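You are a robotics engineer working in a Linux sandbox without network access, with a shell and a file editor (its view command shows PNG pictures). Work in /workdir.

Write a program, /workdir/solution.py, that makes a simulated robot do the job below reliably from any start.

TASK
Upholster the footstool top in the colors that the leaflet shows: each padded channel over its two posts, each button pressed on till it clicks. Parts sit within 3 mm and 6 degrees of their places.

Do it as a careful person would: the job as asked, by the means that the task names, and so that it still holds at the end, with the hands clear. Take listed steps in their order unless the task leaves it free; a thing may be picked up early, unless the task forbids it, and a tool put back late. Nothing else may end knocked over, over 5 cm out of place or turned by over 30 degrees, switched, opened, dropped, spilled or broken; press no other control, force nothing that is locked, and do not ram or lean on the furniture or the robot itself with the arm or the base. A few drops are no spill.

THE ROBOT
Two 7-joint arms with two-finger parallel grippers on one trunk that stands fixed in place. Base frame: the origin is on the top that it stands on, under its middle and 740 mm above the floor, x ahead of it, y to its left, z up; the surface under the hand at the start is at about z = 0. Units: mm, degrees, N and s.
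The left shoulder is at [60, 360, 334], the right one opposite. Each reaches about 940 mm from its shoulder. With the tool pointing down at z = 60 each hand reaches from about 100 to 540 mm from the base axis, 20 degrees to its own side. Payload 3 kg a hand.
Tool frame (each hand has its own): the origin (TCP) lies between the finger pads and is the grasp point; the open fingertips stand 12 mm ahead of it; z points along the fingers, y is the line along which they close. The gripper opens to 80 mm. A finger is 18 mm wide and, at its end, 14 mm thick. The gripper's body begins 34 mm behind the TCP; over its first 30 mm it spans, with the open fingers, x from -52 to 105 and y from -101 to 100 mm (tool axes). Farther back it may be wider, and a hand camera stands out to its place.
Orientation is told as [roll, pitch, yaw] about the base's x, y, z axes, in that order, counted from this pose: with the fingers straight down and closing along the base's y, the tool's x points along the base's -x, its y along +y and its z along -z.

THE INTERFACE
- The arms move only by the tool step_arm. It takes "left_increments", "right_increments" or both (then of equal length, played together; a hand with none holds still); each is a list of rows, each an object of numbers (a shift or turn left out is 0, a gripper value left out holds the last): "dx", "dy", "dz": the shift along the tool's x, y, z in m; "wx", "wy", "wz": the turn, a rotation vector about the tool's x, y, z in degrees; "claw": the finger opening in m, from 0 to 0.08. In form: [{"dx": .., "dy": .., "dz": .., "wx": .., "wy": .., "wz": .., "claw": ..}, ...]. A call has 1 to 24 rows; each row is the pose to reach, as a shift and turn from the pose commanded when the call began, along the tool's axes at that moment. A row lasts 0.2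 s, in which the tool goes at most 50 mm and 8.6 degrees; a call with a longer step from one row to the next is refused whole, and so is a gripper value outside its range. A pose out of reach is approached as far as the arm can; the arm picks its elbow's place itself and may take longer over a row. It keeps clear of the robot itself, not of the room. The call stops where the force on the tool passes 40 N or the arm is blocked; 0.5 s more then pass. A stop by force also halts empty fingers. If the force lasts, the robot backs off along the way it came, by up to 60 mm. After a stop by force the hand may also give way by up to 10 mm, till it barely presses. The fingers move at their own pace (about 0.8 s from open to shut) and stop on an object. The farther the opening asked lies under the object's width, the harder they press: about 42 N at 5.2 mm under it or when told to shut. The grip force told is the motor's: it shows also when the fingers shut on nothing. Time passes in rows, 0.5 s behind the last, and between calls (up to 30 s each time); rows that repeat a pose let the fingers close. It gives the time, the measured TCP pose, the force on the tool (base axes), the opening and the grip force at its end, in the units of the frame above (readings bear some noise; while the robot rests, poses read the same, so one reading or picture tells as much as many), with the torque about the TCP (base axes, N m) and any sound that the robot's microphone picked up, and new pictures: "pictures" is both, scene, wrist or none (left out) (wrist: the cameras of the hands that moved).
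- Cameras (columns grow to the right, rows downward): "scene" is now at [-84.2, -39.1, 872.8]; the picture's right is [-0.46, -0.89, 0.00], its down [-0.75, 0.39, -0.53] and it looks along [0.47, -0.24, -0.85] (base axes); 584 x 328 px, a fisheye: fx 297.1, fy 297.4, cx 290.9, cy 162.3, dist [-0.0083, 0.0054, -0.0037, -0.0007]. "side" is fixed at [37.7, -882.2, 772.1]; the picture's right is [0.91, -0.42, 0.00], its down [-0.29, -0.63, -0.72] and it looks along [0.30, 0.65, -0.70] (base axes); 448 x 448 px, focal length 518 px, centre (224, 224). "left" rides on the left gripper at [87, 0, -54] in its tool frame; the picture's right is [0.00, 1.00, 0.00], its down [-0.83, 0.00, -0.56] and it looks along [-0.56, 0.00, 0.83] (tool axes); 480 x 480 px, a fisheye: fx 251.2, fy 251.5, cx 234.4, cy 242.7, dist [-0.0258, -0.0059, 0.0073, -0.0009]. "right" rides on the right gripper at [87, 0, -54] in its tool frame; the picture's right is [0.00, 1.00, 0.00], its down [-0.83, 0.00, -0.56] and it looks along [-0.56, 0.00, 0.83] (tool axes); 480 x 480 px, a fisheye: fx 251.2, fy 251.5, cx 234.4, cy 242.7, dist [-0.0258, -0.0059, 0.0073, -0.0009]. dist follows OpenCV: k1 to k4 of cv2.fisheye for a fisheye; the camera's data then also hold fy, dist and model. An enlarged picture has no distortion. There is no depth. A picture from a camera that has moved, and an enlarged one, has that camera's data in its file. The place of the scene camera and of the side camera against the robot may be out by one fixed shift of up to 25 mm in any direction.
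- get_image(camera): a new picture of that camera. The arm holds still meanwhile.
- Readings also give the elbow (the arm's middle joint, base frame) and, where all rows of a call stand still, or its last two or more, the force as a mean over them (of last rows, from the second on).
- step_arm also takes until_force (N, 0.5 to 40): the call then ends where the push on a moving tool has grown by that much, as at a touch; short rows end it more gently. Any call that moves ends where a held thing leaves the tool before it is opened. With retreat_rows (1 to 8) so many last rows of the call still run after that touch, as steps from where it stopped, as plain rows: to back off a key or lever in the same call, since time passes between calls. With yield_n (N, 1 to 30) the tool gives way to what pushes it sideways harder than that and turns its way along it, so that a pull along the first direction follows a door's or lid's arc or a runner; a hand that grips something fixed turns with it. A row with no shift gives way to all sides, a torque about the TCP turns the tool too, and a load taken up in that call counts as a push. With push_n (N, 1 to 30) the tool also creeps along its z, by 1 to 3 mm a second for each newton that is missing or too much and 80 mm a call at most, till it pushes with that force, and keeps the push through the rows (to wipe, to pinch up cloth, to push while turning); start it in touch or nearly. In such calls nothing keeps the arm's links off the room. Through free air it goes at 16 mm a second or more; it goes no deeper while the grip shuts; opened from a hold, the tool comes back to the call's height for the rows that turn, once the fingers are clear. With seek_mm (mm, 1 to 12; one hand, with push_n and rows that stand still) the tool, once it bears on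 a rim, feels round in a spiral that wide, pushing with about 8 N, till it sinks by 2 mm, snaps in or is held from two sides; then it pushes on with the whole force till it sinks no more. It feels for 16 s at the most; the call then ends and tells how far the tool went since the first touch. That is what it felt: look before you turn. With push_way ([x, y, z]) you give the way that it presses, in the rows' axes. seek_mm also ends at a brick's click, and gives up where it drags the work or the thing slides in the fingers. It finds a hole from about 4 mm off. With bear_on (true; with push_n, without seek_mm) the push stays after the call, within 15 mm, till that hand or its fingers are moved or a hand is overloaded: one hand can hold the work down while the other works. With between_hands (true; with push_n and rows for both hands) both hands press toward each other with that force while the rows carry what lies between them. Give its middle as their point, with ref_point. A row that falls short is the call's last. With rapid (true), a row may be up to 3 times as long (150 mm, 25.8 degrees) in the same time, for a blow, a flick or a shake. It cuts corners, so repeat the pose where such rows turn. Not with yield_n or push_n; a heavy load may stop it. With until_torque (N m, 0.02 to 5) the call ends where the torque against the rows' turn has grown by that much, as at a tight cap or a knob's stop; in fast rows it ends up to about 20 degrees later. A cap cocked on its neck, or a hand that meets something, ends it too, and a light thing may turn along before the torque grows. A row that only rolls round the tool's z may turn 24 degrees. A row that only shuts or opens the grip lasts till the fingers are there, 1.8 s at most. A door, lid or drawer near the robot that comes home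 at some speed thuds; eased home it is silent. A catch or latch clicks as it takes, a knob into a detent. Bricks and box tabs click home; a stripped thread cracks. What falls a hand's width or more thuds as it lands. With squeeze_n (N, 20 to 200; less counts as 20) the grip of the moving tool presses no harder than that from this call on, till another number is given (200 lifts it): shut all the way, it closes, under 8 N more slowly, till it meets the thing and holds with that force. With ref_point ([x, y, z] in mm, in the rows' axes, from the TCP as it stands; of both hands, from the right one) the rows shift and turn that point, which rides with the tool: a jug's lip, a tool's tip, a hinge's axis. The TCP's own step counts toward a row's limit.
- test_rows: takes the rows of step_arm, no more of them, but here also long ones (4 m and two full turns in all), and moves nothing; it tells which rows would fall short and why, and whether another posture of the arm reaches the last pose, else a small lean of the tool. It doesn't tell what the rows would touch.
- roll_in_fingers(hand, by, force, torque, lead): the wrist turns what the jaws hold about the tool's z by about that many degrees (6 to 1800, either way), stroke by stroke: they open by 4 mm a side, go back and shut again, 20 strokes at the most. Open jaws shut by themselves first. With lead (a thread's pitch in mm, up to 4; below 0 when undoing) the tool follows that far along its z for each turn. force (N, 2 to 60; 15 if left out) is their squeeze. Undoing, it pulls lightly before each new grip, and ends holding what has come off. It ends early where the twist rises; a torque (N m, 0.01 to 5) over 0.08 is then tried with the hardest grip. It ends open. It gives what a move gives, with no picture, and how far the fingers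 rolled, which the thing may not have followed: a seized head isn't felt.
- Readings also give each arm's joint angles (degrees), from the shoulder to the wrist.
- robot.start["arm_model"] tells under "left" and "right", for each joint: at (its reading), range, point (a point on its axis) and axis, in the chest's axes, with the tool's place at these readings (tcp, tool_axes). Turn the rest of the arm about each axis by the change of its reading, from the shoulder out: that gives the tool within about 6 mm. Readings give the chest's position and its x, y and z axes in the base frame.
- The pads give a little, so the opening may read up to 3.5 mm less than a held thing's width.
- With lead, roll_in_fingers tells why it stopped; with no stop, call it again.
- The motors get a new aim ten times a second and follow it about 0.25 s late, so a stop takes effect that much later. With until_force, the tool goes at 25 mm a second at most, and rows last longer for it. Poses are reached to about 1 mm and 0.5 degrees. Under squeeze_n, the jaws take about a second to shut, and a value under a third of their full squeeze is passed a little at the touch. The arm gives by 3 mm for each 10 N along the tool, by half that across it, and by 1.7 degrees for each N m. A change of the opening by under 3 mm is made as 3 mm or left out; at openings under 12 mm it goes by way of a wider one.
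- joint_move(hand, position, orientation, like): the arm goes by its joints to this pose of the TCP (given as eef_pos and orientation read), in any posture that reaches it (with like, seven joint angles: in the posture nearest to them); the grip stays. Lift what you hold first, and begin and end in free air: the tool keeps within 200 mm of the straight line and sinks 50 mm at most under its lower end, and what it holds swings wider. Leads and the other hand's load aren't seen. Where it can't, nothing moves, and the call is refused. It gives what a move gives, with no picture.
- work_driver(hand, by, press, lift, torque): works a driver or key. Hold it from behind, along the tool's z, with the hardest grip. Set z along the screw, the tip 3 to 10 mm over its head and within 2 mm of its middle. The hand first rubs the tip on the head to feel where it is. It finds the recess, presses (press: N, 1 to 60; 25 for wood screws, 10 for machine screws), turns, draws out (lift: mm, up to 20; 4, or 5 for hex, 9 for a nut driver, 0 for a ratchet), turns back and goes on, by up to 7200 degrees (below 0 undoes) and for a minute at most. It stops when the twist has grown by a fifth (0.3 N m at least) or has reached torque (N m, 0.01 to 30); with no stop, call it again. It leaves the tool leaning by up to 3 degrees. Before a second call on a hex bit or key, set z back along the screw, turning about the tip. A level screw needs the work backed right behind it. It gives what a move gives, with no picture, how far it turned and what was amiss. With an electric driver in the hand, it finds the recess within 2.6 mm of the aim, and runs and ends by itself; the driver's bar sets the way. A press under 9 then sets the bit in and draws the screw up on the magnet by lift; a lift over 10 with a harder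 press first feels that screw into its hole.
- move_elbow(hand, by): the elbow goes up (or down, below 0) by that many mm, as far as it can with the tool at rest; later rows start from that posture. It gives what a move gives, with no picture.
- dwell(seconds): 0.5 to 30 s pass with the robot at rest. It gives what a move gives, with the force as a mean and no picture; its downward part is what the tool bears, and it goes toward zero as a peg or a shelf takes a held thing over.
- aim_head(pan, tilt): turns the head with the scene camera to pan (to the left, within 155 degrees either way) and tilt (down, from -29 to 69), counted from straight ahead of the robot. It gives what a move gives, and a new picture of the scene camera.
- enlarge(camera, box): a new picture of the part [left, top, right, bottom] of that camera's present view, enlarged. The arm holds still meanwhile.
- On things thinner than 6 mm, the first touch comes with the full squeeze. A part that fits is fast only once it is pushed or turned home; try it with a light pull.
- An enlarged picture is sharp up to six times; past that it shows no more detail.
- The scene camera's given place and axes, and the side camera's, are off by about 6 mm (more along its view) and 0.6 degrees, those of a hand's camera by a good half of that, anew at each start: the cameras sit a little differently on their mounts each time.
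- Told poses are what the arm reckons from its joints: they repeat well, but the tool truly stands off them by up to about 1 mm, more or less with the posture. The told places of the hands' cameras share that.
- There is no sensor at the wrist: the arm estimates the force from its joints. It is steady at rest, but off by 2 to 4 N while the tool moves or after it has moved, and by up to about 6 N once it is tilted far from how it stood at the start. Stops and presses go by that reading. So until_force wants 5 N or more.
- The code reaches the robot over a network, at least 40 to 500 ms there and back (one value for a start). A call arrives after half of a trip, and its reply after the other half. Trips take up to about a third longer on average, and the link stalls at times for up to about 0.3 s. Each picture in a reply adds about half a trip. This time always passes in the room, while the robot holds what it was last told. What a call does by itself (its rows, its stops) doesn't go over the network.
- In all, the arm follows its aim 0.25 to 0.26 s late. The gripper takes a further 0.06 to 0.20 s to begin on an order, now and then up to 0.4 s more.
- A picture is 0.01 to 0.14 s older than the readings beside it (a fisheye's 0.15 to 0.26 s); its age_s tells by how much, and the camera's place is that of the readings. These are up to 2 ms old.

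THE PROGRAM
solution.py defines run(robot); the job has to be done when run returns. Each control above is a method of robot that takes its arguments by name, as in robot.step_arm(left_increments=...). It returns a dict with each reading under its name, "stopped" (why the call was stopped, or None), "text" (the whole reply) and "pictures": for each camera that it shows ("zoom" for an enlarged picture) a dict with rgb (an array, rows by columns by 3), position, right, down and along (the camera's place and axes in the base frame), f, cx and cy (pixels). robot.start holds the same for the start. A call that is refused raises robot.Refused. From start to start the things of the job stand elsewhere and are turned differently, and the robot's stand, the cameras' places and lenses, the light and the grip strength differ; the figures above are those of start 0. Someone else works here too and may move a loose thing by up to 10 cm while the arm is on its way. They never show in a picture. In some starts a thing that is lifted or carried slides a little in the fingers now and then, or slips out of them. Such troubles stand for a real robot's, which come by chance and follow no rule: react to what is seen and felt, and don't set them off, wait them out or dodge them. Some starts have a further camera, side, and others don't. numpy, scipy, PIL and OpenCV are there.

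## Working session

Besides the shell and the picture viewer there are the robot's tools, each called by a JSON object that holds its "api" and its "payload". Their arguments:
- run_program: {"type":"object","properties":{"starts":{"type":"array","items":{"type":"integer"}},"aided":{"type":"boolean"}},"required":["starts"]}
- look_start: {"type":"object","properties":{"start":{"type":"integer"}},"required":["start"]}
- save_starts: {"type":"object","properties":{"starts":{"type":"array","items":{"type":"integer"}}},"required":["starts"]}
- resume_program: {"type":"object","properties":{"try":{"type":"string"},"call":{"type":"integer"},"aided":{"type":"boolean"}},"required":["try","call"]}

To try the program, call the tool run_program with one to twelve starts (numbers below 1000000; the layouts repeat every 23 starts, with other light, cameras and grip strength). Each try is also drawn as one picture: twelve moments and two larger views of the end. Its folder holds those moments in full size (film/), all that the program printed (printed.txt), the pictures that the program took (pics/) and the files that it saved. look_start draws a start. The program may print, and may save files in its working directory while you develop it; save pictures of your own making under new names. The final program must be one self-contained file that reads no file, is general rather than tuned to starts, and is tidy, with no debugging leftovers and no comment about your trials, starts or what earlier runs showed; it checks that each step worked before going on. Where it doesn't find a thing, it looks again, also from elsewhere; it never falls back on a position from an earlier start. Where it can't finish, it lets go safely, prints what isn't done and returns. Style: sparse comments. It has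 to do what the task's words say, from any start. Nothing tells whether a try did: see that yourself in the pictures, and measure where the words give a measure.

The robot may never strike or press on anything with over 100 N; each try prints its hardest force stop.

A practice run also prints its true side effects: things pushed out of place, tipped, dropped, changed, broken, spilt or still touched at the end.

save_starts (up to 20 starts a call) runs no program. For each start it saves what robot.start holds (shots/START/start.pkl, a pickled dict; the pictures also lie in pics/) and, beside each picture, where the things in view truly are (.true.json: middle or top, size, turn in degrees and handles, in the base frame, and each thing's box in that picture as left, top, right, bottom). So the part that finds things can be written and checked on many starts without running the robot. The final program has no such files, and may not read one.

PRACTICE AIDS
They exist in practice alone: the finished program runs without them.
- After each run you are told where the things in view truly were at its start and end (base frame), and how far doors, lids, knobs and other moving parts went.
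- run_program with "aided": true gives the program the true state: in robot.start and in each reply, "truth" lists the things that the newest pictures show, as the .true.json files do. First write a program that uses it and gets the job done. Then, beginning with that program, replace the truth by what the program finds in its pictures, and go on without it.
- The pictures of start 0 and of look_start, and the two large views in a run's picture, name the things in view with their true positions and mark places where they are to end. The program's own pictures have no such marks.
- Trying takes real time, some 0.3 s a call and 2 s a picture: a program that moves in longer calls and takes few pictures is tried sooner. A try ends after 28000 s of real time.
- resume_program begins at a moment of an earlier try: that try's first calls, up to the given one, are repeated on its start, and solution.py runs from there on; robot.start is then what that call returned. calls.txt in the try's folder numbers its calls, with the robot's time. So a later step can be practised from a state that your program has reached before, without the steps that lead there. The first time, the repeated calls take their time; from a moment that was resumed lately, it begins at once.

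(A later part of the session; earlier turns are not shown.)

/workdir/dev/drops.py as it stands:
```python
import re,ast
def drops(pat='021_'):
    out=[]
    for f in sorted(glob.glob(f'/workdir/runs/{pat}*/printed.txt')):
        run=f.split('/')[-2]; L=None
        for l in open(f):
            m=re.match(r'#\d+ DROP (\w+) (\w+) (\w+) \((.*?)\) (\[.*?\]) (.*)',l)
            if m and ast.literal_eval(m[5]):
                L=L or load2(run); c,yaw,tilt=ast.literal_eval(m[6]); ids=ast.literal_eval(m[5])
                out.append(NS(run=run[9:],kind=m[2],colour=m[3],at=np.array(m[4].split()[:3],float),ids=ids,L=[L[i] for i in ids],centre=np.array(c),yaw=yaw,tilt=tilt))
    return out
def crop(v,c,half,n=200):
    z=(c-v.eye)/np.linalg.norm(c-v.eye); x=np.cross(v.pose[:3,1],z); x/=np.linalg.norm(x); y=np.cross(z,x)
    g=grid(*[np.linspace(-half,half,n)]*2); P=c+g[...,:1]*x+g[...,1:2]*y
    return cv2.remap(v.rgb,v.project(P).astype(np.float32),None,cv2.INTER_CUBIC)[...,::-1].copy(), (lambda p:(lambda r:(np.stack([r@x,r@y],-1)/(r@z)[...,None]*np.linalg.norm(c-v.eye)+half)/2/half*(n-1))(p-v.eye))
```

{"api": "run_program", "payload": {"starts": [300,302,311,313,314]}}

```text
start 300: the program ran to its end; ended at 704 s after 473 calls; force stops 0; side effects: none; picture: runs/038_start300/film.png
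truly, at the start (base frame, mm): footstool board middle [333.0, -103.0, 25.0], turned -16.0 degrees; padded channel middle [315.0, 86.0, 16.0], turned -87.0 degrees; padded channel middle [485.0, 180.0, 16.0], turned 78.0 degrees; padded channel middle [302.0, -375.0, 16.0], turned 87.0 degrees; padded channel middle [368.0, -282.0, 16.0], turned -88.0 degrees; covered button middle [295.0, 179.0, 7.0], turned -88.0 degrees; covered button middle [234.0, 258.0, 7.0], turned -178.0 degrees; covered button middle [357.0, 293.0, 7.0], turned -20.0 degrees; covered button middle [472.0, 302.0, 7.0], turned 173.0 degrees; covered button middle [408.0, -513.0, 7.0], turned -47.0 degrees; covered button middle [469.0, -427.0, 7.0], turned 150.0 degrees; covered button middle [213.0, -524.0, 7.0], turned -101.0 degrees; covered button middle [113.0, -157.0, 7.0], turned 97.0 degrees; leaflet middle [609.0, -164.0, 133.0], turned -93.0 degrees; wiring chart middle [861.0, -100.0, 195.0], turned 90.0 degrees
truly, at the end (base frame, mm): footstool board middle [333.0, -104.0, 25.0], turned -16.0 degrees; padded channel middle [250.0, -81.0, 30.0], turned -16.0 degrees; padded channel middle [304.0, -96.0, 30.0], turned -16.0 degrees; padded channel middle [359.0, -112.0, 30.0], turned -16.0 degrees; padded channel middle [414.0, -128.0, 30.0], turned -16.0 degrees; covered button middle [239.0, -121.0, 50.0], turned -157.0 degrees; covered button middle [262.0, -40.0, 50.0], turned 165.0 degrees; covered button middle [293.0, -137.0, 50.0], turned -25.0 degrees; covered button middle [316.0, -56.0, 50.0], turned 161.0 degrees; covered button middle [347.0, -152.0, 50.0], turned 17.0 degrees; covered button middle [371.0, -72.0, 50.0], turned -155.0 degrees; covered button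 middle [425.0, -87.0, 50.0], turned 120.0 degrees; covered button middle [402.0, -168.0, 50.0], turned -26.0 degrees
the grey button has shifted in the fingers
the grey button has shifted in the fingers
The footstool top is upholstered.

start 302: the program ran to its end; ended at 813 s after 487 calls; force stops 0; side effects: none; picture: runs/038_start302/film.png
truly, at the start (base frame, mm): footstool board middle [295.0, -179.0, 25.0], turned 49.0 degrees; padded channel middle [118.0, -124.0, 16.0], turned 129.0 degrees; padded channel middle [217.0, 160.0, 16.0], turned -50.0 degrees; padded channel middle [543.0, -286.0, 16.0], turned -34.0 degrees; padded channel middle [464.0, -234.0, 16.0], turned -40.0 degrees; covered button middle [0.0, 213.0, 7.0], turned -152.0 degrees; covered button middle [264.0, 315.0, 7.0], turned 92.0 degrees; covered button middle [166.0, 227.0, 7.0], turned -62.0 degrees; covered button middle [94.0, -50.0, 7.0], turned 63.0 degrees; covered button middle [538.0, -421.0, 7.0], turned -48.0 degrees; covered button middle [340.0, -339.0, 7.0], turned 23.0 degrees; covered button middle [757.0, -287.0, 7.0], turned -5.0 degrees; covered button middle [666.0, -329.0, 7.0], turned -7.0 degrees; leaflet middle [499.0, 58.0, 133.0], turned -47.0 degrees; wiring chart middle [680.0, 256.0, 195.0], turned 135.0 degrees
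truly, at the end (base frame, mm): footstool board middle [297.0, -180.0, 25.0], turned 49.0 degrees; padded channel middle [241.0, -244.0, 30.0], turned -131.0 degrees; padded channel middle [279.0, -202.0, 30.0], turned 49.0 degrees; padded channel middle [315.0, -161.0, 30.0], turned 49.0 degrees; padded channel middle [352.0, -117.0, 30.0], turned 49.0 degrees; covered button middle [273.0, -272.0, 50.0], turned 10.0 degrees; covered button middle [210.0, -217.0, 50.0], turned 69.0 degrees; covered button middle [247.0, -175.0, 50.0], turned 133.0 degrees; covered button middle [310.0, -230.0, 50.0], turned 76.0 degrees; covered button middle [347.0, -187.0, 50.0], turned -3.0 degrees; covered button middle [284.0, -132.0, 50.0], turned 36.0 degrees; covered button middle [321.0, -89.0, 50.0], turned 32.0 degrees; covered button middle [384.0, -144.0, 50.0], turned 22.0 degrees
the grey button is not where it was
The footstool top is upholstered.

start 311: the program ran to its end; ended at 824 s after 461 calls; force stops 1, the hardest at 40 N; side effects: none; picture: runs/038_start311/film.png
truly, at the start (base frame, mm): footstool board middle [325.0, -81.0, 25.0], turned -45.0 degrees; padded channel middle [195.0, 58.0, 16.0], turned -45.0 degrees; padded channel middle [95.0, 114.0, 16.0], turned -43.0 degrees; padded channel middle [480.0, -457.0, 16.0], turned 129.0 degrees; padded channel middle [485.0, -270.0, 16.0], turned -64.0 degrees; covered button middle [311.0, 243.0, 7.0], turned 75.0 degrees; covered button middle [185.0, -186.0, 7.0], turned 0.0 degrees; covered button middle [21.0, 163.0, 7.0], turned 132.0 degrees; covered button middle [90.0, 211.0, 7.0], turned 87.0 degrees; covered button middle [321.0, -288.0, 7.0], turned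 133.0 degrees; covered button middle [698.0, -266.0, 7.0], turned -109.0 degrees; covered button middle [625.0, -291.0, 7.0], turned -13.0 degrees; covered button middle [653.0, -218.0, 7.0], turned 112.0 degrees; leaflet middle [518.0, 41.0, 133.0], turned -43.0 degrees; wiring chart middle [680.0, 256.0, 195.0], turned 135.0 degrees
truly, at the end (base frame, mm): footstool board middle [325.0, -81.0, 25.0], turned -45.0 degrees; padded channel middle [265.0, -20.0, 30.0], turned -46.0 degrees; padded channel middle [303.0, -61.0, 30.0], turned -45.0 degrees; padded channel middle [343.0, -101.0, 30.0], turned 134.0 degrees; padded channel middle [383.0, -142.0, 30.0], turned -46.0 degrees; covered button middle [294.0, 9.0, 50.0], turned 67.0 degrees; covered button middle [235.0, -50.0, 50.0], turned 8.0 degrees; covered button middle [334.0, -31.0, 50.0], turned -26.0 degrees; covered button middle [274.0, -90.0, 50.0], turned -176.0 degrees; covered button middle [314.0, -131.0, 50.0], turned -174.0 degrees; covered button middle [374.0, -72.0, 50.0], turned -76.0 degrees; covered button middle [413.0, -112.0, 50.0], turned 15.0 degrees; covered button middle [354.0, -171.0, 50.0], turned 139.0 degrees
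the posts are not where they were
The footstool top is upholstered.

start 313: the program ran to its end; ended at 467 s after 268 calls; force stops 0; side effects: none; picture: runs/038_start313/film.png
truly, at the start (base frame, mm): footstool board middle [309.0, -102.0, 25.0], turned -42.0 degrees; padded channel middle [175.0, 16.0, 16.0], turned -45.0 degrees; padded channel middle [135.0, 81.0, 16.0], turned -44.0 degrees; padded channel middle [274.0, -383.0, 16.0], turned -91.0 degrees; padded channel middle [650.0, -239.0, 16.0], turned -132.0 degrees; covered button middle [54.0, 144.0, 7.0], turned -96.0 degrees; covered button middle [334.0, 277.0, 7.0], turned -158.0 degrees; covered button middle [203.0, 187.0, 7.0], turned -4.0 degrees; covered button middle [6.0, 213.0, 7.0], turned -78.0 degrees; covered button middle [557.0, -353.0, 7.0], turned -65.0 degrees; covered button middle [419.0, -425.0, 7.0], turned 76.0 degrees; covered button middle [445.0, -355.0, 7.0], turned -169.0 degrees; covered button middle [589.0, -443.0, 7.0], turned -173.0 degrees; leaflet middle [475.0, 51.0, 133.0], turned -45.0 degrees; wiring chart middle [644.0, 220.0, 195.0], turned 135.0 degrees
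truly, at the end (base frame, mm): footstool board middle [309.0, -102.0, 25.0], turned -42.0 degrees; padded channel middle [175.0, 16.0, 16.0], turned -45.0 degrees; padded channel middle [135.0, 81.0, 16.0], turned -44.0 degrees; padded channel middle [274.0, -383.0, 16.0], turned -91.0 degrees; padded channel middle [650.0, -239.0, 16.0], turned -132.0 degrees; covered button middle [54.0, 144.0, 7.0], turned -96.0 degrees; covered button middle [334.0, 277.0, 7.0], turned -158.0 degrees; covered button middle [203.0, 187.0, 7.0], turned -4.0 degrees; covered button middle [6.0, 213.0, 7.0], turned -78.0 degrees; covered button middle [557.0, -353.0, 7.0], turned -65.0 degrees; covered button middle [419.0, -425.0, 7.0], turned 76.0 degrees; covered button middle [445.0, -355.0, 7.0], turned -169.0 degrees; covered button middle [589.0, -443.0, 7.0], turned -173.0 degrees
the right camera does not make out the posts
the right camera does not make out the posts
the right camera does not make out the posts
Not done: channel 1, channel 2, channel 3, channel 4, button 1, button 2, button 3, button 4, button 5, button 6, button 7, button 8

start 314: the program ran to its end; ended at 859 s after 577 calls; force stops 2, the hardest at 40 N; side effects: none; picture: runs/038_start314/film.png
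truly, at the start (base frame, mm): footstool board middle [277.0, -136.0, 25.0], turned 49.0 degrees; padded channel middle [196.0, 30.0, 16.0], turned -55.0 degrees; padded channel middle [116.0, 116.0, 16.0], turned -60.0 degrees; padded channel middle [665.0, -179.0, 16.0], turned 150.0 degrees; padded channel middle [460.0, -201.0, 16.0], turned -46.0 degrees; covered button middle [64.0, 196.0, 7.0], turned -114.0 degrees; covered button middle [65.0, -99.0, 7.0], turned -86.0 degrees; covered button middle [125.0, 267.0, 7.0], turned -38.0 degrees; covered button middle [217.0, 192.0, 7.0], turned 113.0 degrees; covered button middle [643.0, -440.0, 7.0], turned -69.0 degrees; covered button middle [514.0, -389.0, 7.0], turned 117.0 degrees; covered button middle [324.0, -340.0, 7.0], turned -83.0 degrees; covered button middle [424.0, -374.0, 7.0], turned 168.0 degrees; leaflet middle [486.0, 87.0, 133.0], turned -41.0 degrees; wiring chart middle [680.0, 256.0, 195.0], turned 135.0 degrees
truly, at the end (base frame, mm): footstool board middle [278.0, -137.0, 25.0], turned 49.0 degrees; padded channel middle [223.0, -201.0, 30.0], turned -131.0 degrees; padded channel middle [260.0, -160.0, 30.0], turned 49.0 degrees; padded channel middle [297.0, -117.0, 30.0], turned -131.0 degrees; padded channel middle [333.0, -74.0, 30.0], turned 49.0 degrees; covered button middle [254.0, -229.0, 50.0], turned 47.0 degrees; covered button middle [191.0, -174.0, 50.0], turned -49.0 degrees; covered button middle [227.0, -132.0, 50.0], turned 51.0 degrees; covered button middle [291.0, -187.0, 50.0], turned -20.0 degrees; covered button middle [264.0, -89.0, 50.0], turned -24.0 degrees; covered button middle [328.0, -144.0, 50.0], turned 150.0 degrees; covered button middle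 [365.0, -101.0, 50.0], turned -7.0 degrees; covered button middle [301.0, -46.0, 50.0], turned -132.0 degrees
the cream channel does not go on
the cream button has shifted in the fingers
The footstool top is upholstered.
```

View /workdir/runs/038_start313/film.png

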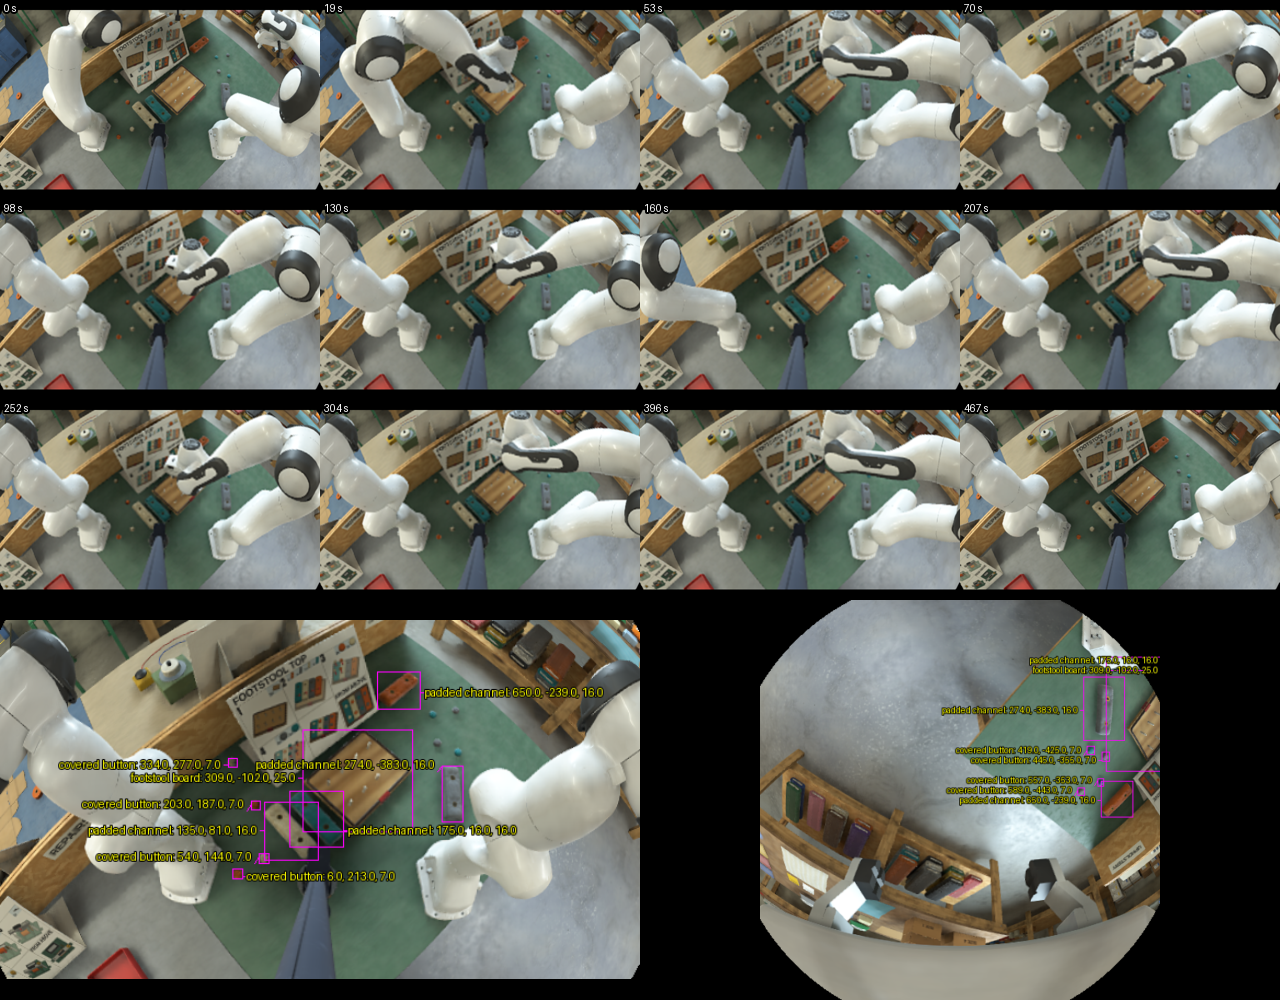

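```bash
cd /workdir && ls runs/038_start313/ && ls runs/038_start313/pics | head -80 && grep -n "does not make out the posts" -B60 -A25 solution.py | head -200
```

```text
calls.txt
film
film.png
pics
printed.txt
solution.py
000_left.json
000_left.png
000_right.json
000_right.png
000_scene.json
000_scene.png
000_side.json
000_side.png
003_left.json
003_left.png
004_right.json
004_right.png
009_left.json
009_left.png
013_left.json
013_left.png
016_left.json
016_left.png
020_left.json
020_left.png
023_left.json
023_left.png
027_left.json
027_left.png
030_left.json
030_left.png
040_right.json
040_right.png
043_right.json
043_right.png
048_right.json
048_right.png
052_right.json
052_right.png
056_right.json
056_right.png
059_right.json
059_right.png
063_right.json
063_right.png
066_right.json
066_right.png
071_right.json
071_right.png
075_right.json
075_right.png
078_right.json
078_right.png
082_right.json
082_right.png
086_right.json
086_right.png
089_right.json
089_right.png
093_right.json
093_right.png
096_right.json
096_right.png
101_right.json
101_right.png
105_right.json
105_right.png
109_left.json
109_left.png
110_right.json
110_right.png
117_left.json
117_left.png
121_left.json
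121_left.png
124_left.json
124_left.png
127_left.json
127_left.png
131_left.json
131_left.png
134_left.json
134_left.png
137_left.json
137_left.png
1629-
1630-    def __init__(self, robot):
1631-        super().__init__(robot)
1632-        self.design, self.missed = None, []
1633-
1634-    def look(self, arm):
1635-        view = self.rig.view(arm)
1636-        self.bench.note(view)
1637-        return view
1638-
1639-    def get_bearings(self):
1640-        rig, bench, views = self.rig, self.bench, []
1641-        for arm in self.arms:
1642-            pose = rig.pose(arm)
1643-            rig.move(arm, shifted(pose, (0, 0, max(0, 410 - pose[2, 3]))), step=35)
1644-        views += [rig.view(arm) for arm in self.arms]
1645-        for arm, (position, yaw) in itertools.product(self.arms, self.OVERVIEWS):
1646-            if self.visit(arm, [tool(position, yaw, -5)]):
1647-                views.append(rig.view(arm))
1648-                leaflet, fit = find_leaflet(views[-1:])
1649-                board, match = find_board(views[-1:])
1650-                if fit > .75 and match > .6:
1651-                    bench.leaflet, bench.board, bench.wall = leaflet, board, find_wall(views, leaflet)[0]
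1652-                    break
1653-        else:
1654-            raise Trouble('the leaflet and the board are not both in sight')
1655-        for arm in self.arms:
1656-            views += self.calibrate(arm)
1657-        views += self.read_leaflet()
1658-        facing = [v for v in views if apply(inverse(face_of(bench.leaflet)), v.eye)[2] > 100]
1659-        bench.leaflet = find_leaflet(facing, bench.leaflet)[0]
1660-        bench.wall = find_wall(views, bench.leaflet)[0]
1661-        for view in views:
1662-            bench.note(view)
1663-
1664-    def view_over(self, arm, height, turns, shift=0):
1665-        """Takes a view from over the board, with the hand turned away from all earlier turns; or None."""
1666-        yaws = [yaw for yaw in range(0, 360, 20) if all(abs((yaw - used + 180) % 360 - 180) > 35 for used in turns)]
1667-        poses = [tool((*self.bench.board[:2, 3], height), yaw) @ frame((shift, 0, 0)) for yaw in yaws]
1668-        if poses and self.visit(arm, poses):
1669-            turns.append(yaw_of(self.rig.pose(arm)))
1670-            return self.rig.view(arm)
1671-
1672-    def calibrate(self, arm):
1673-        """Finds how the hand's camera sits, from views of the posts at several heights and turns."""
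1674-        bench, views = self.bench, []
1675-        for lift in (0, 25, 50):
1676-            turns = []
1677-            views += [view for height, shift in ((260, 0), (135, -60), (135, 20), (90, 0), (135, -40), (190, -30))
1678-                      if (view := self.view_over(arm, height + lift, turns, shift))]
1679-            if len(views) < 4:
1680-                continue
1681-            board = find_board(views, (), find_board(views[-1:], (), bench.board, 120)[0], 10)[0]
1682-            for reach in (12, 4):
1683-                tips = [tip for view in views for tip in find_tips(view, board, bench.open_posts(), reach)[0]]
1684-                board, errors = fit_board(tips, board, 5, arm) if len(tips) >= 15 else (board, [9])
1685-            if np.percentile(errors, 80) < 1.3:
1686-                bench.board = board
1687-                return views
1688-            arm.correction, views = frame(), []
1689:        raise Trouble(f'the {arm.name} camera does not make out the posts')
1690-
1691-    def refind_board(self):
1692-        bench, turns = self.bench, []
1693-        for height, arm in itertools.product((230, 300, 170), self.arms):
1694-            view = self.view_over(arm, height, turns)
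1695-            if view:
1696-                known = bench.board
1697-                for guess in (known, find_board([view], bench.fitted(), known, 130)[0]):
1698-                    bench.board = guess
1699-                    if bench.track([view], 12, 3) and bench.track([view], 4, 1):
1700-                        bench.board_moved = False
1701-                        return bench.note(view)
1702-                bench.board = known
1703-        raise Trouble('the board is not in sight')
1704-
1705-    def read_leaflet(self):
1706-        """Reads the colours from close by; gives the views."""
1707-        bench, views = self.bench, []
1708-        for x, y, z in ((100, -110, 240), (0, -120, 280), (140, -160, 300), (60, -200, 330), (150, -90, 220)):
1709-            poses = [bench.leaflet @ tool((x, y, z), 90 + turn, -15) for turn in (0, -20, 20)]
1710-            arm = next((arm for arm in self.arms[::-1] if self.visit(arm, poses)), None)
1711-            if arm:
1712-                views.append(self.rig.view(arm))
1713-                self.design = read_design(views[-1], find_leaflet(views[-1:], bench.leaflet)[0])
1714-                if self.design:
```

```bash
cd /workdir && cat src/b_view.py | head -150; grep -n "^def \|^class " src/c_find.py
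```

```text
# Colour against the mat's; the least and most of it, as shares; the spread across it.
TONES = {'teal': ((-.36, .17), .3, 3., .14), 'cream': ((.25, -.04), .55, 1.75, .1),
         'grey': ((.18, .15), .55, 1.7, .09), 'orange': ((.76, -.38), .7, 2., .27),
         'paper': ((.22, .05), .55, 1.6, .11), 'wood': ((.43, -.26), .6, 1.7, .13),
         'tag': ((.9, .08), .55, 2., .2), 'metal': ((.22, .11), .5, 1.7, .11)}
# Red and blue against green, and lightness, of the leaflet's inks against its paper.
PRINTED = {'teal': (-.8, .07, -.25), 'cream': (.02, -.2, -.08), 'grey': (0, .06, -.28), 'orange': (.75, -.6, -.33)}
COLOURS = ('teal', 'cream', 'grey', 'orange')


def ramp(x, zero, one):
    return np.clip((x - zero) / (one - zero), 0, 1)


def at_pixels(image, pixels):
    flat = pixels.astype(np.float32) if pixels.ndim == 3 else pixels.astype(np.float32).reshape(1, -1, 2)
    values = cv2.remap(image, flat, None, cv2.INTER_LINEAR, borderMode=cv2.BORDER_REPLICATE)
    return values.reshape(pixels.shape[:-1] + image.shape[2:])


def blocked(eye, points, blocks):
    """Which points the blocks hide from the eye."""
    covered = np.zeros(len(points), bool)
    for T, half, rounding in blocks:
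        half = half - np.array([.2, .2, 0]) * rounding
        sides = (np.array([-half, half]) - apply(T, eye))[:, None] / ((points - eye) @ T[:3, :3].T + 1e-9)
        enter, leave = sides.min(0).max(1), sides.max(0).min(1)
        covered |= (enter < leave) & (enter < 1) & (leave > 0)
    return covered


def behind_balls(eye, points, centres, radii):
    ray, centres = (points - eye).astype(np.float32), (centres - eye).astype(np.float32)
    square, dot = (ray * ray).sum(1)[:, None], ray @ centres.T
    share = np.clip(dot / square, 0, 1)
    return ((centres * centres).sum(1) - 2 * share * dot + share * share * square < radii ** 2).any(1)


class View:
    """A picture with its camera, and the robot as it stood."""

    def __init__(self, picture, arm, hand, balls):
        self.rgb, self.arm, self.tool, self.balls = picture['rgb'], arm, hand, balls
        self.load = [arm.held.block(hand)] if arm.held else []
        self.told = hand @ arm.mount
        self.focal = np.array([picture['f'], picture.get('fy', picture['f'])])
        self.centre = np.array([picture['cx'], picture['cy']])
        self.dist = picture['dist'] if picture.get('model') == 'fisheye' else None

    @property
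    def pose(self):
        return self.told @ self.arm.correction

    @property
    def eye(self):
        return self.pose[:3, 3]

    def bend(self, angle):
        return np.polyval([*self.dist[::-1], 1], angle * angle)

    def project(self, points):
        p = (points - self.eye) @ self.pose[:3, :3]
        if self.dist is None:
            return p[..., :2] / np.maximum(p[..., 2:], 1) * self.focal + self.centre
        radius = np.hypot(p[..., :1], p[..., 1:2]) + 1e-9
        angle = np.arctan2(radius, p[..., 2:])
        return p[..., :2] / radius * angle * self.bend(np.minimum(angle, 1.5)) * self.focal + self.centre

    def rays(self, pixels):
        p = (np.asarray(pixels, float) - self.centre) / self.focal
        angle = radius = np.linalg.norm(p, axis=-1, keepdims=True) + 1e-9
        if self.dist is not None:
            for _ in range(6):
                angle = radius / self.bend(angle)
            p = p / radius * np.tan(angle)
        return np.concatenate([p, np.ones_like(radius)], -1) @ self.pose[:3, :3].T

    def at_height(self, pixels, z):
        rays = self.rays(pixels)
        return self.eye + rays * (z - self.eye[2]) / rays[..., 2:]

    def sample(self, image, points):
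        return at_pixels(image, self.project(points))

    def in_picture(self, points):
        size = np.array(self.rgb.shape[1::-1])
        pixels = self.project(points)
        inside = (np.abs(pixels - size / 2) < size / 2 - 4).all(-1)
        return inside if self.dist is None else inside & (np.linalg.norm(pixels - self.centre, axis=-1) < 238)

    def faces(self, point):
        """Whether the point is in the picture, and in front of the gripper's body."""
        ray = (point - self.eye) @ self.pose[:3, :3]
        return self.in_picture(point) and ray[1] < .72 * ray[2]

    def sees(self, points, blocks=()):
        flat = points.reshape(-1, 3)
        seen = self.in_picture(flat)
        seen[seen] = ~blocked(self.eye, flat[seen], [*blocks, *self.load])
        seen[seen] = ~behind_balls(self.eye, flat[seen], *self.balls)
        return seen.reshape(points.shape[:-1])

    def beside(self, blocks):
        """Mask of the pixels that show the table top rather than the robot or the blocks."""
        pixels = grid(*(np.arange(1, n, 3) for n in self.rgb.shape[1::-1]))[..., :2]
        rays = self.rays(pixels)
        points = self.eye + rays * np.clip(self.eye[2] / np.maximum(-rays[..., 2:], 1e-3), 1, 900)
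        mask = self.sees(points, blocks).astype(np.float32)
        return cv2.resize(mask, self.rgb.shape[1::-1], interpolation=cv2.INTER_NEAREST)

    @cached_property
    def clear(self):
        return self.beside(MAST + FEET)

    @property
    @lru_cache(6)
    def logs(self):
        return np.log(cv2.GaussianBlur(self.rgb.astype(np.float32), (0, 0), .7) + 10)

    @property
    @lru_cache(6)
    def tones(self):
        """Colours in which hue counts for more than lightness."""
        tones = np.sqrt(cv2.GaussianBlur(self.rgb.astype(np.float32), (0, 0), .5) / 255)
        return tones + 1.5 * (tones - tones.mean(-1, keepdims=True))

    @property
    @lru_cache(6)
    def chroma(self):
        """Log red and log blue against green, counted from the colour of the mat."""
        chroma = self.logs[..., ::2] - self.logs[..., 1:2]
        pixels = chroma[(self.clear > 0) & (self.logs[..., 1] > 3.7)]
        if self.arm.mat is None:
            pixels = pixels[(pixels[:, 0] < -.06) & (pixels[:, 0] > -.5) & (pixels[:, 1] < -.02)]
            self.arm.mat = np.median(pixels, 0) if len(pixels) > 5000 else None
        mat = np.array([-.22, -.15]) if self.arm.mat is None else self.arm.mat
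        near = pixels[np.linalg.norm(pixels - mat, axis=1) < .07]
        return chroma - (np.median(near, 0) if len(near) > 8000 else mat).astype(np.float32)

    @lru_cache(30)
    def like(self, name):
        """How much each pixel looks like that material, from 0 to 1."""
        red, blue = cv2.split(self.chroma)
        if name == 'mat':
            return ramp(np.hypot(red, 1.3 * blue), .19, .09)
        if name == 'dark':
            light = self.logs.mean(-1)
            return ramp(cv2.morphologyEx(light, cv2.MORPH_BLACKHAT, np.ones((31, 31))), .15, .5)
3:def outline(half_x, half_y, z, count):
8:def agreement(view, terms, poses, maps):
21:def search(sights, ranges, origin=None, least=.6):
50:def visible_terms(view, terms, pose, blocks):
54:def face_of(leaflet):
58:def leaflet_blocks(leaflet):
65:def wall_blocks(wall):
70:def board_blocks(board):
78:def find_leaflet(views, near=None):
92:def read_design(view, leaflet):
120:def find_wall(views, leaflet):
130:def board_terms(fitted):
141:def find_board(views, fitted=(), near=None, reach=0):
157:def peak(score, step, centre=None, within=np.inf):
168:def patch(half):
173:def correlate(image, template, mask=None):
180:def explained(image, regions, window):
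193:def find_tip(view, tip, covered, reach):
221:def find_tips(view, board, covered, reach):
238:def fit_board(tips, board, turn, arm=None, focus=None):
259:def rounded(kind):
273:def fit_blob(view, contour, kind):
292:def find_parts(view, blocks):
315:def find_eyelet(view, pose, reach):
329:def find_channel(view, pose, colour, reach, spreads):
355:def find_button(view, pose, colour, shifts, between=None):
```

```bash
cd /workdir && cat dev/off.py; echo ------; cat dev/u1.py | head -60; echo -----; cat build.sh; sed -n 1,400p runs/038_start313/calls.txt | cut -c1-150 | sed -n 1,125p
```

```text
exec(open('/workdir/dev/ld.py').read()); exec(open('/workdir/dev/drops.py').read())
exec('def _plain'+open('/workdir/dev/z_log.py').read().split('def _plain')[1].split('Job.recover = _rc')[0])
def job_at(run,call=None):
    S=pickle.load(open(glob.glob(f'/workdir/runs/{run}*/snaps.pkl')[0],'rb')); k=max(k for k in S if call is None or k<=call)
    j=_thaw(pickle.loads(S[k])); j.costs={}; j.__dict__.setdefault('missed',[]); j.bench.__dict__.setdefault('strays',[])
    for a in j.arms: a.picture['rgb']=np.zeros((480,480,3),np.uint8)
    return j
def put(j,arm,q,width=None):
    T=arm.forward(q[None])[0]; s=j.rig.state
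    s[arm.name+'_joint angles']=np.degrees(q).tolist(); s[arm.name+'_eef_pos']=T[:3,3].tolist(); s[arm.name+'_orientation']=Rotation.from_matrix((T@DOWN)[:3,:3]).as_euler('xyz',degrees=True).tolist()
    if width: s[arm.name+'_gripper_width']=width
def tilts(T):
    return 'lean%d roll%d'%(np.degrees(np.arctan2(T[2,0],-T[2,2])),np.degrees(np.arcsin(T[2,1])))
def try_rescue(j,part):
    j.bench.strays=[part]; t=time.time(); plan=j.plan_rescue(part); t=time.time()-t
    if not plan: return 'NO PLAN %.1fs'%t
    arm,way,opening=plan; c=centred(part.kind,part.pose)
    s='%s open%d way%.1f %s tcp-mid %s %.1fs'%(arm.name,opening,way.cost,tilts(way.goal),(way.goal[:3,3]-c[:3,3]).round().tolist(),t)
    j.bench.strays=[]; arm.held=Part(part.kind,'x',inverse(way.goal)@part.pose); put(j,arm,way.q,np.ptp(apply(arm.held.pose,HULL[part.kind])[:,1]))
    t=time.time(); L=j.landing(arm,()); t=time.time()-t; held,arm.held=arm.held,None
    if not L: return s+' NO LANDING %.1fs'%t
    P=L[0].goal@held.pose
    return s+' | land way%.1f %s left%d drop%.0f at %s %.1fs'%(L[0].cost,tilts(L[0].goal),np.degrees(np.arccos(min(1,P[2,2]))),apply(P,HULL[part.kind])[:,2].min(),L[1][:2,3].round().tolist(),t)
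------
exec(open('/workdir/dev/ld.py').read())
ims=[];C={}
for a in sys.argv[2:]:
    if '_' in a: run=a; L=C[run]=C.get(run) or load2(run)
    else: ims.append(label(bgr(L[int(a)]['v']),run[9:]+':'+a))
sheet(ims,int(sys.argv[1]))
-----
#!/bin/sh
cd /workdir; cat src/[a-y]_*.py > solution.py
case "$1" in final) ;; "") cat dev/z_log.py >> solution.py;; *) cat "$1" dev/z_log.py >> solution.py;; esac
python3 -c "import ast;ast.parse(open('solution.py').read())" && wc -l solution.py
1 1.8 s step_arm
2 3.1 s step_arm
3 3.2 s get_image
4 3.4 s get_image
5 5.7 s joint_move
6 8.4 s joint_move
7 9.5 s dwell
8 9.5 s get_image
9 12.7 s joint_move
10 13.8 s dwell
11 13.8 s get_image
12 15.8 s joint_move
13 16.9 s dwell
14 16.9 s get_image
15 18.7 s joint_move
16 19.8 s dwell
17 19.8 s get_image
18 21.6 s joint_move
19 22.7 s dwell
20 22.8 s get_image
21 24.5 s joint_move
22 25.6 s dwell
23 25.8 s get_image
24 27.6 s joint_move
25 28.7 s dwell
26 28.8 s get_image
27 41.6 s joint_move
28 44.2 s joint_move
29 47.1 s joint_move
30 49.7 s joint_move
31 52.1 s joint_move
32 53.2 s dwell
33 53.3 s get_image
34 55.2 s joint_move
35 56.4 s dwell
36 56.4 s get_image
37 59.0 s joint_move
38 61.5 s joint_move
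39 62.5 s dwell
40 62.6 s get_image
41 64.5 s joint_move
42 65.5 s dwell
43 65.6 s get_image
44 69.7 s joint_move
45 70.8 s dwell
46 70.9 s get_image
47 72.6 s joint_move
48 73.7 s dwell
49 73.8 s get_image
50 84.6 s joint_move
51 85.7 s dwell
52 85.8 s get_image
53 87.7 s joint_move
54 88.8 s dwell
55 88.9 s get_image
56 91.8 s joint_move
57 94.7 s joint_move
58 95.7 s dwell
59 95.8 s get_image
60 97.6 s joint_move
61 98.7 s dwell
62 98.8 s get_image
63 101.2 s joint_move
64 102.2 s dwell
65 102.3 s get_image
66 104.0 s joint_move
67 105.1 s dwell
68 105.2 s get_image
69 115.8 s joint_move
70 116.9 s dwell
71 117.0 s get_image
72 118.6 s joint_move
73 119.7 s dwell
74 119.8 s get_image
75 122.8 s joint_move
76 123.8 s dwell
77 123.9 s get_image
78 125.7 s joint_move
79 126.8 s dwell
80 126.9 s get_image
81 130.1 s joint_move
82 133.1 s joint_move
83 134.2 s dwell
84 134.3 s get_image
85 136.0 s joint_move
86 137.1 s dwell
87 137.2 s get_image
88 149.0 s step_arm
89 150.8 s step_arm
90 150.9 s get_image
91 151.1 s get_image
92 153.5 s joint_move
93 156.6 s joint_move
94 159.5 s joint_move
95 162.3 s joint_move
96 163.4 s dwell
97 163.5 s get_image
98 166.9 s joint_move
99 167.9 s dwell
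100 168.0 s get_image
101 169.9 s joint_move
102 171.0 s dwell
103 171.1 s get_image
104 172.9 s joint_move
105 173.9 s dwell
106 174.0 s get_image
107 175.8 s joint_move
108 176.9 s dwell
109 177.0 s get_image
110 178.7 s joint_move
111 179.8 s dwell
112 179.9 s get_image
113 181.7 s joint_move
114 182.8 s dwell
115 182.9 s get_image
116 195.4 s joint_move
117 198.2 s joint_move
118 201.0 s joint_move
119 204.1 s joint_move
120 206.6 s joint_move
121 207.7 s dwell
122 207.7 s get_image
123 209.6 s joint_move
124 210.7 s dwell
125 210.9 s get_image
```

```bash
cd /workdir && sed -n 1,260p src/c_find.py; cat dev/ld.py
```

```text
def outline(half_x, half_y, z, count):
    t = np.linspace(-1, 1, count)
    return np.array([p for u in t for s in (-1, 1) for p in ((u * half_x, s * half_y, z), (s * half_x, u * half_y, z))])


def agreement(view, terms, poses, maps):
    """For each (x, y, yaw): how well the terms (material, points, weight) fit, and how much of them is in view."""
    cos, sin = np.cos(np.radians(poses[:, 2:])), np.sin(np.radians(poses[:, 2:]))
    total, seen = np.zeros(len(poses)), np.zeros(len(poses))
    for name, points, weight in terms:
        if len(points):
            x, y, z = np.transpose(points)
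            world = np.dstack([poses[:, :1] + cos * x - sin * y, poses[:, 1:2] + sin * x + cos * y, 0 * cos + z])
            values = weight * view.sample(maps(view, name), world).sum(1)
            total, seen = total + values[:, 0], seen + values[:, 1]
    return total, seen


def search(sights, ranges, origin=None, least=.6):
    """The pose within the ranges of x, y and yaw at which the terms fit best in all (view, terms); and that fit.

    A pose loses if less than the least share of the terms is in view."""
    origin = frame() if origin is None else origin
    weight = sum(len(points) * w for _, terms in sights for _, points, w in terms) / len(sights) + 1e-9

    def fit(local, blur):
        @cache
        def maps(view, name):
            return cv2.GaussianBlur(np.dstack([view.like(name) * view.clear, view.clear]), (0, 0), blur)

        poses = np.c_[apply(origin, local * [1, 1, 0])[:, :2], local[:, 2] + yaw_of(origin)]
        chunks = np.array_split(poses, 1 + len(poses) // 8000)
        total, seen = sum(np.hstack([agreement(view, terms, chunk, maps) for chunk in chunks]) for view, terms in sights)
        return total / np.maximum(seen, least * weight)

    poses = np.array(list(itertools.product(*ranges)), float)
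    best = poses[np.argsort(-fit(poses, 3.))[:12]]
    step = np.array([r[1] - r[0] if len(r) > 1 else 0 for r in ranges], float)
    around = np.array(list(itertools.product((0, -1, 1), repeat=3)))
    for share, blur in ((.5, 2.), (.5, 2.), (.25, 1.), (.25, 1.), (.12, 1.), (.12, 1.), (.06, 1.)):
        tries = best[:, None] + around * step * share
        scores = fit(tries.reshape(-1, 3), blur).reshape(len(best), -1)
        best = tries[np.arange(len(best)), scores.argmax(1)]
    x, y, yaw = best[scores.max(1).argmax()]
    return origin @ frame((x, y, 0), yaw), scores.max()


def visible_terms(view, terms, pose, blocks):
    return [(name, points[view.sees(apply(pose, points), blocks)], weight) for name, points, weight in terms]


def face_of(leaflet):
    return leaflet @ frame(roll=90 - LEAFLET_LEAN)


def leaflet_blocks(leaflet):
    face = face_of(leaflet)
    return [block(face, (0, LEAFLET_SLOPE / 2, -2), (LEAFLET_WIDTH + 6, LEAFLET_SLOPE + 8, 10)),
            block(leaflet, (0, 97, 0), (LEAFLET_WIDTH + 2, 194, 5)), block(leaflet, (0, 130, 50), (256, 134, 100)),
            block(face, (0, 150, -35), (256, 240, 70))]


def wall_blocks(wall):
    """The partition at the back of the bench, and the taller things behind it."""
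    return [block(wall, (0, 297, 100), (4000, 600, 270)), block(wall, (0, 350, 200), (4000, 600, 420))]


def board_blocks(board):
    """Its floor, its rim and its posts."""
    shapes = [((0, 0, 0), (259, 203, 29))] + [((x, y, 25), (10, 10, 52), 5) for x, y, _ in POSTS]
    for side in (-1, 1):
        shapes += [((122 * side, 0, 0), (15, 203, 46)), ((0, 94 * side, 0), (259, 15, 46))]
    return [block(board, *shape) for shape in shapes]


def find_leaflet(views, near=None):
    def border(inset):
        half = LEAFLET_WIDTH / 2 - inset
        return apply(face_of(frame()), [(x, inset, 0) for x in np.linspace(-half, half, 10)] + [
            (s * half, y, 0) for s in (-1, 1) for y in np.linspace(30, LEAFLET_SLOPE - 20, 6)])

    terms = [('paper', border(5), 1), ('other', border(-5), 1)]
    if near is not None:
        return search([(v, terms) for v in views], [np.arange(-8, 9, 4)] * 2 + [np.arange(-2, 3)], near)
    terms += [('paper', border(13)[::2], .5), ('other', border(-16)[::2], .5)]
    ranges = np.arange(180, 720, 14), np.arange(-420, 421, 14), np.arange(-150, -14, 5)
    return search([(v, terms) for v in views], ranges)


def read_design(view, leaflet):
    """The colours of the channels by slot and of the buttons by post, from the leaflet's view from above; or None."""
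    panel = face_of(leaflet) @ frame(PANEL)
    if not view.sees(apply(panel, grid((-60, 0, 60), (-50, 0, 50)))).all():
        return None
    wide, cells = grid(np.arange(-80, 81), np.arange(-64, 65)), grid(np.arange(-66, 67), np.arange(-52, 53))
    drawn = (np.abs(cells[..., :2]) < np.array([128.5, 100.5]) * PANEL_SCALE).all(-1)
    edge = (np.abs(cells[..., :2]) > np.array([114, 88]) * PANEL_SCALE).any(-1)
    light = view.sample(view.logs.mean(-1), apply(panel, wide))
    offset, fit = peak(cv2.matchTemplate(light, 1 - np.float32(drawn), cv2.TM_CCOEFF_NORMED, mask=np.float32(edge)), 1)

    def tones(spots):
        points = np.array(spots)[:, None] * (PANEL_SCALE, PANEL_SCALE, 0) + grid((-2, 0, 2), (-2, 0, 2)).reshape(-1, 3)
        logs = np.median(view.sample(view.logs, apply(panel, points + (*offset, 0))), 1)
        return np.c_[logs[:, ::2] - logs[:, 1:2], .4 * logs[:, 1]]

    def named(spots):
        names = np.repeat(COLOURS, len(spots) // len(COLOURS))
        misfit = np.linalg.norm((tones(spots) - paper)[:, None] - [PRINTED[n] for n in names], axis=-1)
        rows, columns = linear_sum_assignment(misfit)
        return names[columns].tolist() if (misfit[rows, columns] <= misfit.min(1)).all() else None

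    paper = np.median(tones([(x, -114, 0) for x in SLOTS]), 0)
    design = {'channel': named([(x, 0, 0) for x in SLOTS]), 'button': named(POSTS)}
    tag = tones([(0, -95, 0)])[0] - paper
    return design if fit > .6 and all(design.values()) and tag[0] > .4 else None


def find_wall(views, leaflet):
    xs = np.arange(-580, 581, 12)
    terms = [('mat', grid(xs, [-3, -9]).reshape(-1, 3), 1),
             ('wood', np.array([(x, 0, z) for x in xs for z in (5, 15)]), 1)]
    guess = leaflet @ frame((0, 225, 0))
    facing = [v for v in views if apply(inverse(guess), v.eye)[1] < -80]
    sights = [(v, visible_terms(v, terms, guess, leaflet_blocks(leaflet))) for v in facing]
    return search(sights, ([0], np.arange(-40, 100, 6), np.arange(-10, 10.1, .8)), guess)


def board_terms(fitted):
    """What the board shows with these parts on it, all in its own frame."""
    terms = [('mat', outline(137, 109, 0, 7), 1), ('dark', outline(121.5, 94.5, 20, 7), 1),
             ('tag', np.array([(x, -95, 22) for x in (-13, 0, 13)], float), 2)]
    for x in SLOTS:
        channel = next((p for p in fitted if p.kind == 'channel' and abs(p.pose[0, 3] - x) < 1), None)
        points = grid((x - 19, x + 19), (-74, -25, 25, 74), 43 if channel else 14).reshape(-1, 3)
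        terms.append((channel.colour if channel else 'wood', points, 1))
    return terms + [(p.colour, apply(p.pose, outline(6, 6, 12, 2)[:4]), .5) for p in fitted if p.kind == 'button']


def find_board(views, fitted=(), near=None, reach=0):
    """The board's pose and how well it fits."""
    terms = board_terms(fitted)
    if near is None:
        ranges = np.arange(100, 620, 14), np.arange(-400, 400, 14), np.arange(0, 360, 10)
        return search([(view, terms) for view in views], ranges)
    near = levelled(near)
    solid = [block(frame(), (0, 0, 0), (250, 194, 36))] + [
        block(p.pose, (0, 0, 14), (48, 164, 28)) for p in fitted if p.kind == 'channel']
    eyes = [apply(inverse(near), view.eye) for view in views]
    sights = [(view, [(name, points[~blocked(eye, points, solid[name == 'wood':])], weight)
                      for name, points, weight in terms]) for view, eye in zip(views, eyes)]
    ranges = [np.linspace(-reach, reach, 3 + 2 * (reach // 10))] * 2 + [np.linspace(-reach, reach, 11) / 4]
    return search(sights, ranges, near, .3)


def peak(score, step, centre=None, within=np.inf):
    """The offset of a map's highest value from its middle, and that value."""
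    offsets = grid(*((np.arange(n) - (n - 1) / 2) * step for n in score.shape[::-1]))[..., :2]
    allowed = True if centre is None else np.linalg.norm(offsets - centre, axis=-1) <= within
    index = np.unravel_index(np.where(allowed, score, -9).argmax(), score.shape)
    return offsets[index], score[index]


PATCH_STEP = .25


def patch(half):
    ticks = np.arange(-round(half / PATCH_STEP), round(half / PATCH_STEP) + 1) * PATCH_STEP
    return grid(ticks, ticks)


def correlate(image, template, mask=None):
    mask = None if mask is None else mask.astype(np.float32)
    template = cv2.GaussianBlur(template.astype(np.float32), (0, 0), .4 / PATCH_STEP)
    score = cv2.matchTemplate(image.astype(np.float32), template, cv2.TM_CCOEFF_NORMED, mask=mask)
    return np.nan_to_num(score, posinf=0, neginf=0).clip(-1, 1)


def explained(image, regions, window):
    """For each offset, the share of the contrast in the window that regions of even colour account for."""
    ramps = np.indices(window.shape)
    regions = [cv2.GaussianBlur(region.astype(np.float32), (0, 0), .45 / PATCH_STEP) for region in regions]
    columns = np.array([window, *ramps, *(r for r in regions if r[window].sum() > 10)], np.float32)[:, window]
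    basis = np.zeros((len(columns), *window.shape), np.float32)
    basis[:, window] = np.linalg.qr(columns.T)[0].T
    image = image - image.mean((0, 1))
    energy = [sum(cv2.matchTemplate(plane, b, cv2.TM_CCORR) ** 2 for plane in cv2.split(image)) for b in basis]
    total = cv2.matchTemplate((image ** 2).sum(-1), window.astype(np.float32), cv2.TM_CCORR)
    return sum(energy[3:]) / (total - sum(energy[:3]) + 2e-4 * window.sum())


def find_tip(view, tip, covered, reach):
    """The offset of a post's tip from where it is expected, bare or in an eyelet; and how well it fits."""
    cells = patch(17)[..., :2]

    def disc(z, radius):
        share = (view.eye[2] - tip[2]) / (view.eye[2] - z)
        return np.linalg.norm(cells - (view.eye - tip)[:2] * (1 - share), axis=-1) < radius * share

    def post(low, high, radius):
        return np.any([disc(z, radius) for z in np.linspace(low, high, 2 + int(high - low) * 2 // 3)], 0)

    def fit(centre, half, window):
        return explained(view.sample(view.tones, tip + (*centre, 0) + patch(17 + half)), regions, window)

    end, pin = disc(TIP_Z, 2.9), post(43, TIP_Z, 2.9)
    if covered:
        regions = [end, pin] + [disc(43, radius) & ~pin for radius in (3.9, 4.8, 7.8)]
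        scores = fit((0, 0), reach, disc(43, 10.5) | post(43, TIP_Z, 5))
    else:
        shaft, window = post(14, 43, 4) & ~pin, post(35, TIP_Z, 6.5)
        regions = [end, pin, shaft, post(32, 43, 4) & ~pin]
        logs = view.sample(view.logs, tip + patch(17 + reach))
        bluish = correlate(logs[..., 2] - .6 * logs[..., 0], pin + .3 * end + shaft, window)
        scores = (bluish + fit((0, 0), reach, window)) / 2
    rough, score = peak(scores, PATCH_STEP)
    return rough + peak(fit(rough, 1, post(47, TIP_Z, 5)), PATCH_STEP)[0], score


def find_tips(view, board, covered, reach):
    """(view, post number, pixel) of the tips that show, and the numbers of those that should but don't.

    Covered tells of each open post whether a channel is on it."""
    found, missing = [], []
    for k, state in covered.items():
        tip = apply(board, POSTS[k])
        steep = np.linalg.norm((tip - view.eye)[:2]) < 1.6 * (view.eye[2] - tip[2])
        if steep and view.sees(tip + 7 * np.c_[COMPASS[::3], np.zeros(8)]).all():
            offset, score = find_tip(view, tip, state, reach)
            if score > (.62 if state else .48):
                found.append((view, k, view.project(tip + (*offset, 0))))
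            else:
                missing.append(k)
    return found, missing


def fit_board(tips, board, turn, arm=None, focus=None):
    """Fits the board, whose yaw is known to about that turn, to the tips; with an arm, its camera's mount too.

    Tips near the focus count more. Gives the pose and the errors of the tips."""
    def moved(x):
        if arm:
            arm.correction = frame(x[4:7], *x[7:])
        return board @ frame((x[0], x[1], x[3]), x[2])

    def errors(x):
        posts = apply(moved(x), POSTS)
        return np.array([(view.at_height(pixel, posts[k, 2]) - posts[k])[:2] for view, k, pixel in tips])

    spread = np.array([8, 8, turn, .01, 4, 4, 4, .4, .4, .4] if arm else [3, 3, turn, .5])
    spots = apply(board, POSTS[[k for _, k, _ in tips]])
    weights = 1 if focus is None else 70 / (50 + np.linalg.norm((spots - focus)[:, :2], axis=1, keepdims=True))
    x = least_squares(lambda x: np.r_[(weights * errors(x)).ravel(), .3 * x / spread], 0 * spread,
                      loss='cauchy', f_scale=.7).x
    return moved(x), np.linalg.norm(errors(x), axis=1)


def rounded(kind):
    """Points whose convex hull is the part."""
import sys,pickle,glob,time; sys.path.insert(0,'/workdir/dev')
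for f in sorted(glob.glob('/workdir/src/[a-y]_*.py')): exec(compile(open(f).read(),f,'exec'))
from truth import things
from types import SimpleNamespace as NS
def mkview(d,arm):
    v=View.__new__(View); v.__dict__.update({k:x for k,x in d.items() if k not in('pose','clear','logs','chroma','tones')}); v.arm=arm; return v
View.load=[]

def load(run):
    L=pickle.load(open(glob.glob(f'/workdir/runs/{run}*/log.pkl')[0],'rb'))
    A={h:NS(correction=frame(),mat=None,name=h) for h in('left','right')}
    for l in L: l['v']=mkview(l['v'],A[l['arm']])
    return L
def line(im,v,P,col=(0,0,255),k=1,n=12):
    P=np.asarray(P,float); P=np.vstack([np.linspace(a,b,n) for a,b in zip(P,P[1:])])
    cv2.polylines(im,[np.round(((v.project(P)+.5)*k-.5)*16).astype(np.int32)],False,col,1,cv2.LINE_AA,4)
def sheet(ims,n,f='/workdir/v/a.png'):
    h,w=ims[0].shape[:2]; ims=[cv2.resize(i,(w,h)) if i.shape[:2]!=(h,w) else i for i in ims]; ims=[i if i.ndim==3 else np.dstack([i]*3) for i in ims]; ims+=[np.zeros_like(ims[0])]*(-len(ims)%n)
    cv2.imwrite(f,np.vstack([np.hstack(ims[i:i+n]) for i in range(0,len(ims),n)]))
def bgr(v): return v.rgb[...,::-1].copy()
def truth_of(i):
    T=things(i%23); g=lambda n:[t for t in T if t['name']==n]
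    L=g('leaflet')[0]; B=g('footstool board')[0]; C=g('wiring chart')[0]
    leaf=frame([*L['centre'][:2],0],L['yaw'])@frame((0,-96,0)); board=frame([*B['centre'][:2],0],B['yaw'])
    wall=frame([*C['centre'][:2],0],C['yaw']-180)@frame((0,-123,0))
    parts=[Part('channel' if 'chan' in t['name'] else 'button','x',frame([*t['centre'][:2],0],t['yaw'])) for t in g('padded channel')+g('covered button')]
    return leaf,board,wall,parts
RUNS=[('011_start14',14)]+[('013_start%d'%i,i) for i in(26,28,32,33,36,42)]
def load2(run):
    L=pickle.load(open(sorted(glob.glob(f'/workdir/runs/{run}*/log.pkl'))[0],'rb'))
    A={h:NS(correction=frame(),mat=None,name=h) for h in('left','right')}
    for l in L:
        l['v']['rgb']=cv2.imdecode(l['v']['rgb'],1)
        l['v']=mkview(l['v'],A[l['arm']])
        if 'load' not in l['v'].__dict__: l['v'].load=[Part(*l['held']).block(l['v'].tool)] if l['held'] else []
    return L
def setup(l):
    v=l['v']; v.arm.correction=l['correction'].copy(); v.arm.mat=l['mat']; return v
def F(x): return '(%.1f %.1f %.1f y%.1f t%.1f)' % (*x[:3, 3], yaw_of(x), math.degrees(math.acos(min(1, abs(x[2, 2])))))
def bench_of(l):
    b=Bench(); b.board,b.leaflet,b.wall,b.channels,b.buttons=l['board'],l['leaflet'],l['wall'],list(l['channels']),list(l['buttons'])
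    b.parts=[Part(*p) for p in l['parts']]; return b
def label(im,s): cv2.putText(im,str(s),(4,16),0,.55,(0,255,255),1,cv2.LINE_AA); return im
def good(run,s):
    L=load2(run); C=pickle.load(open('/workdir/v/corr.pkl','rb'))
    for l in L: l['correction']=C[s,l['arm']][0]
    return L
```

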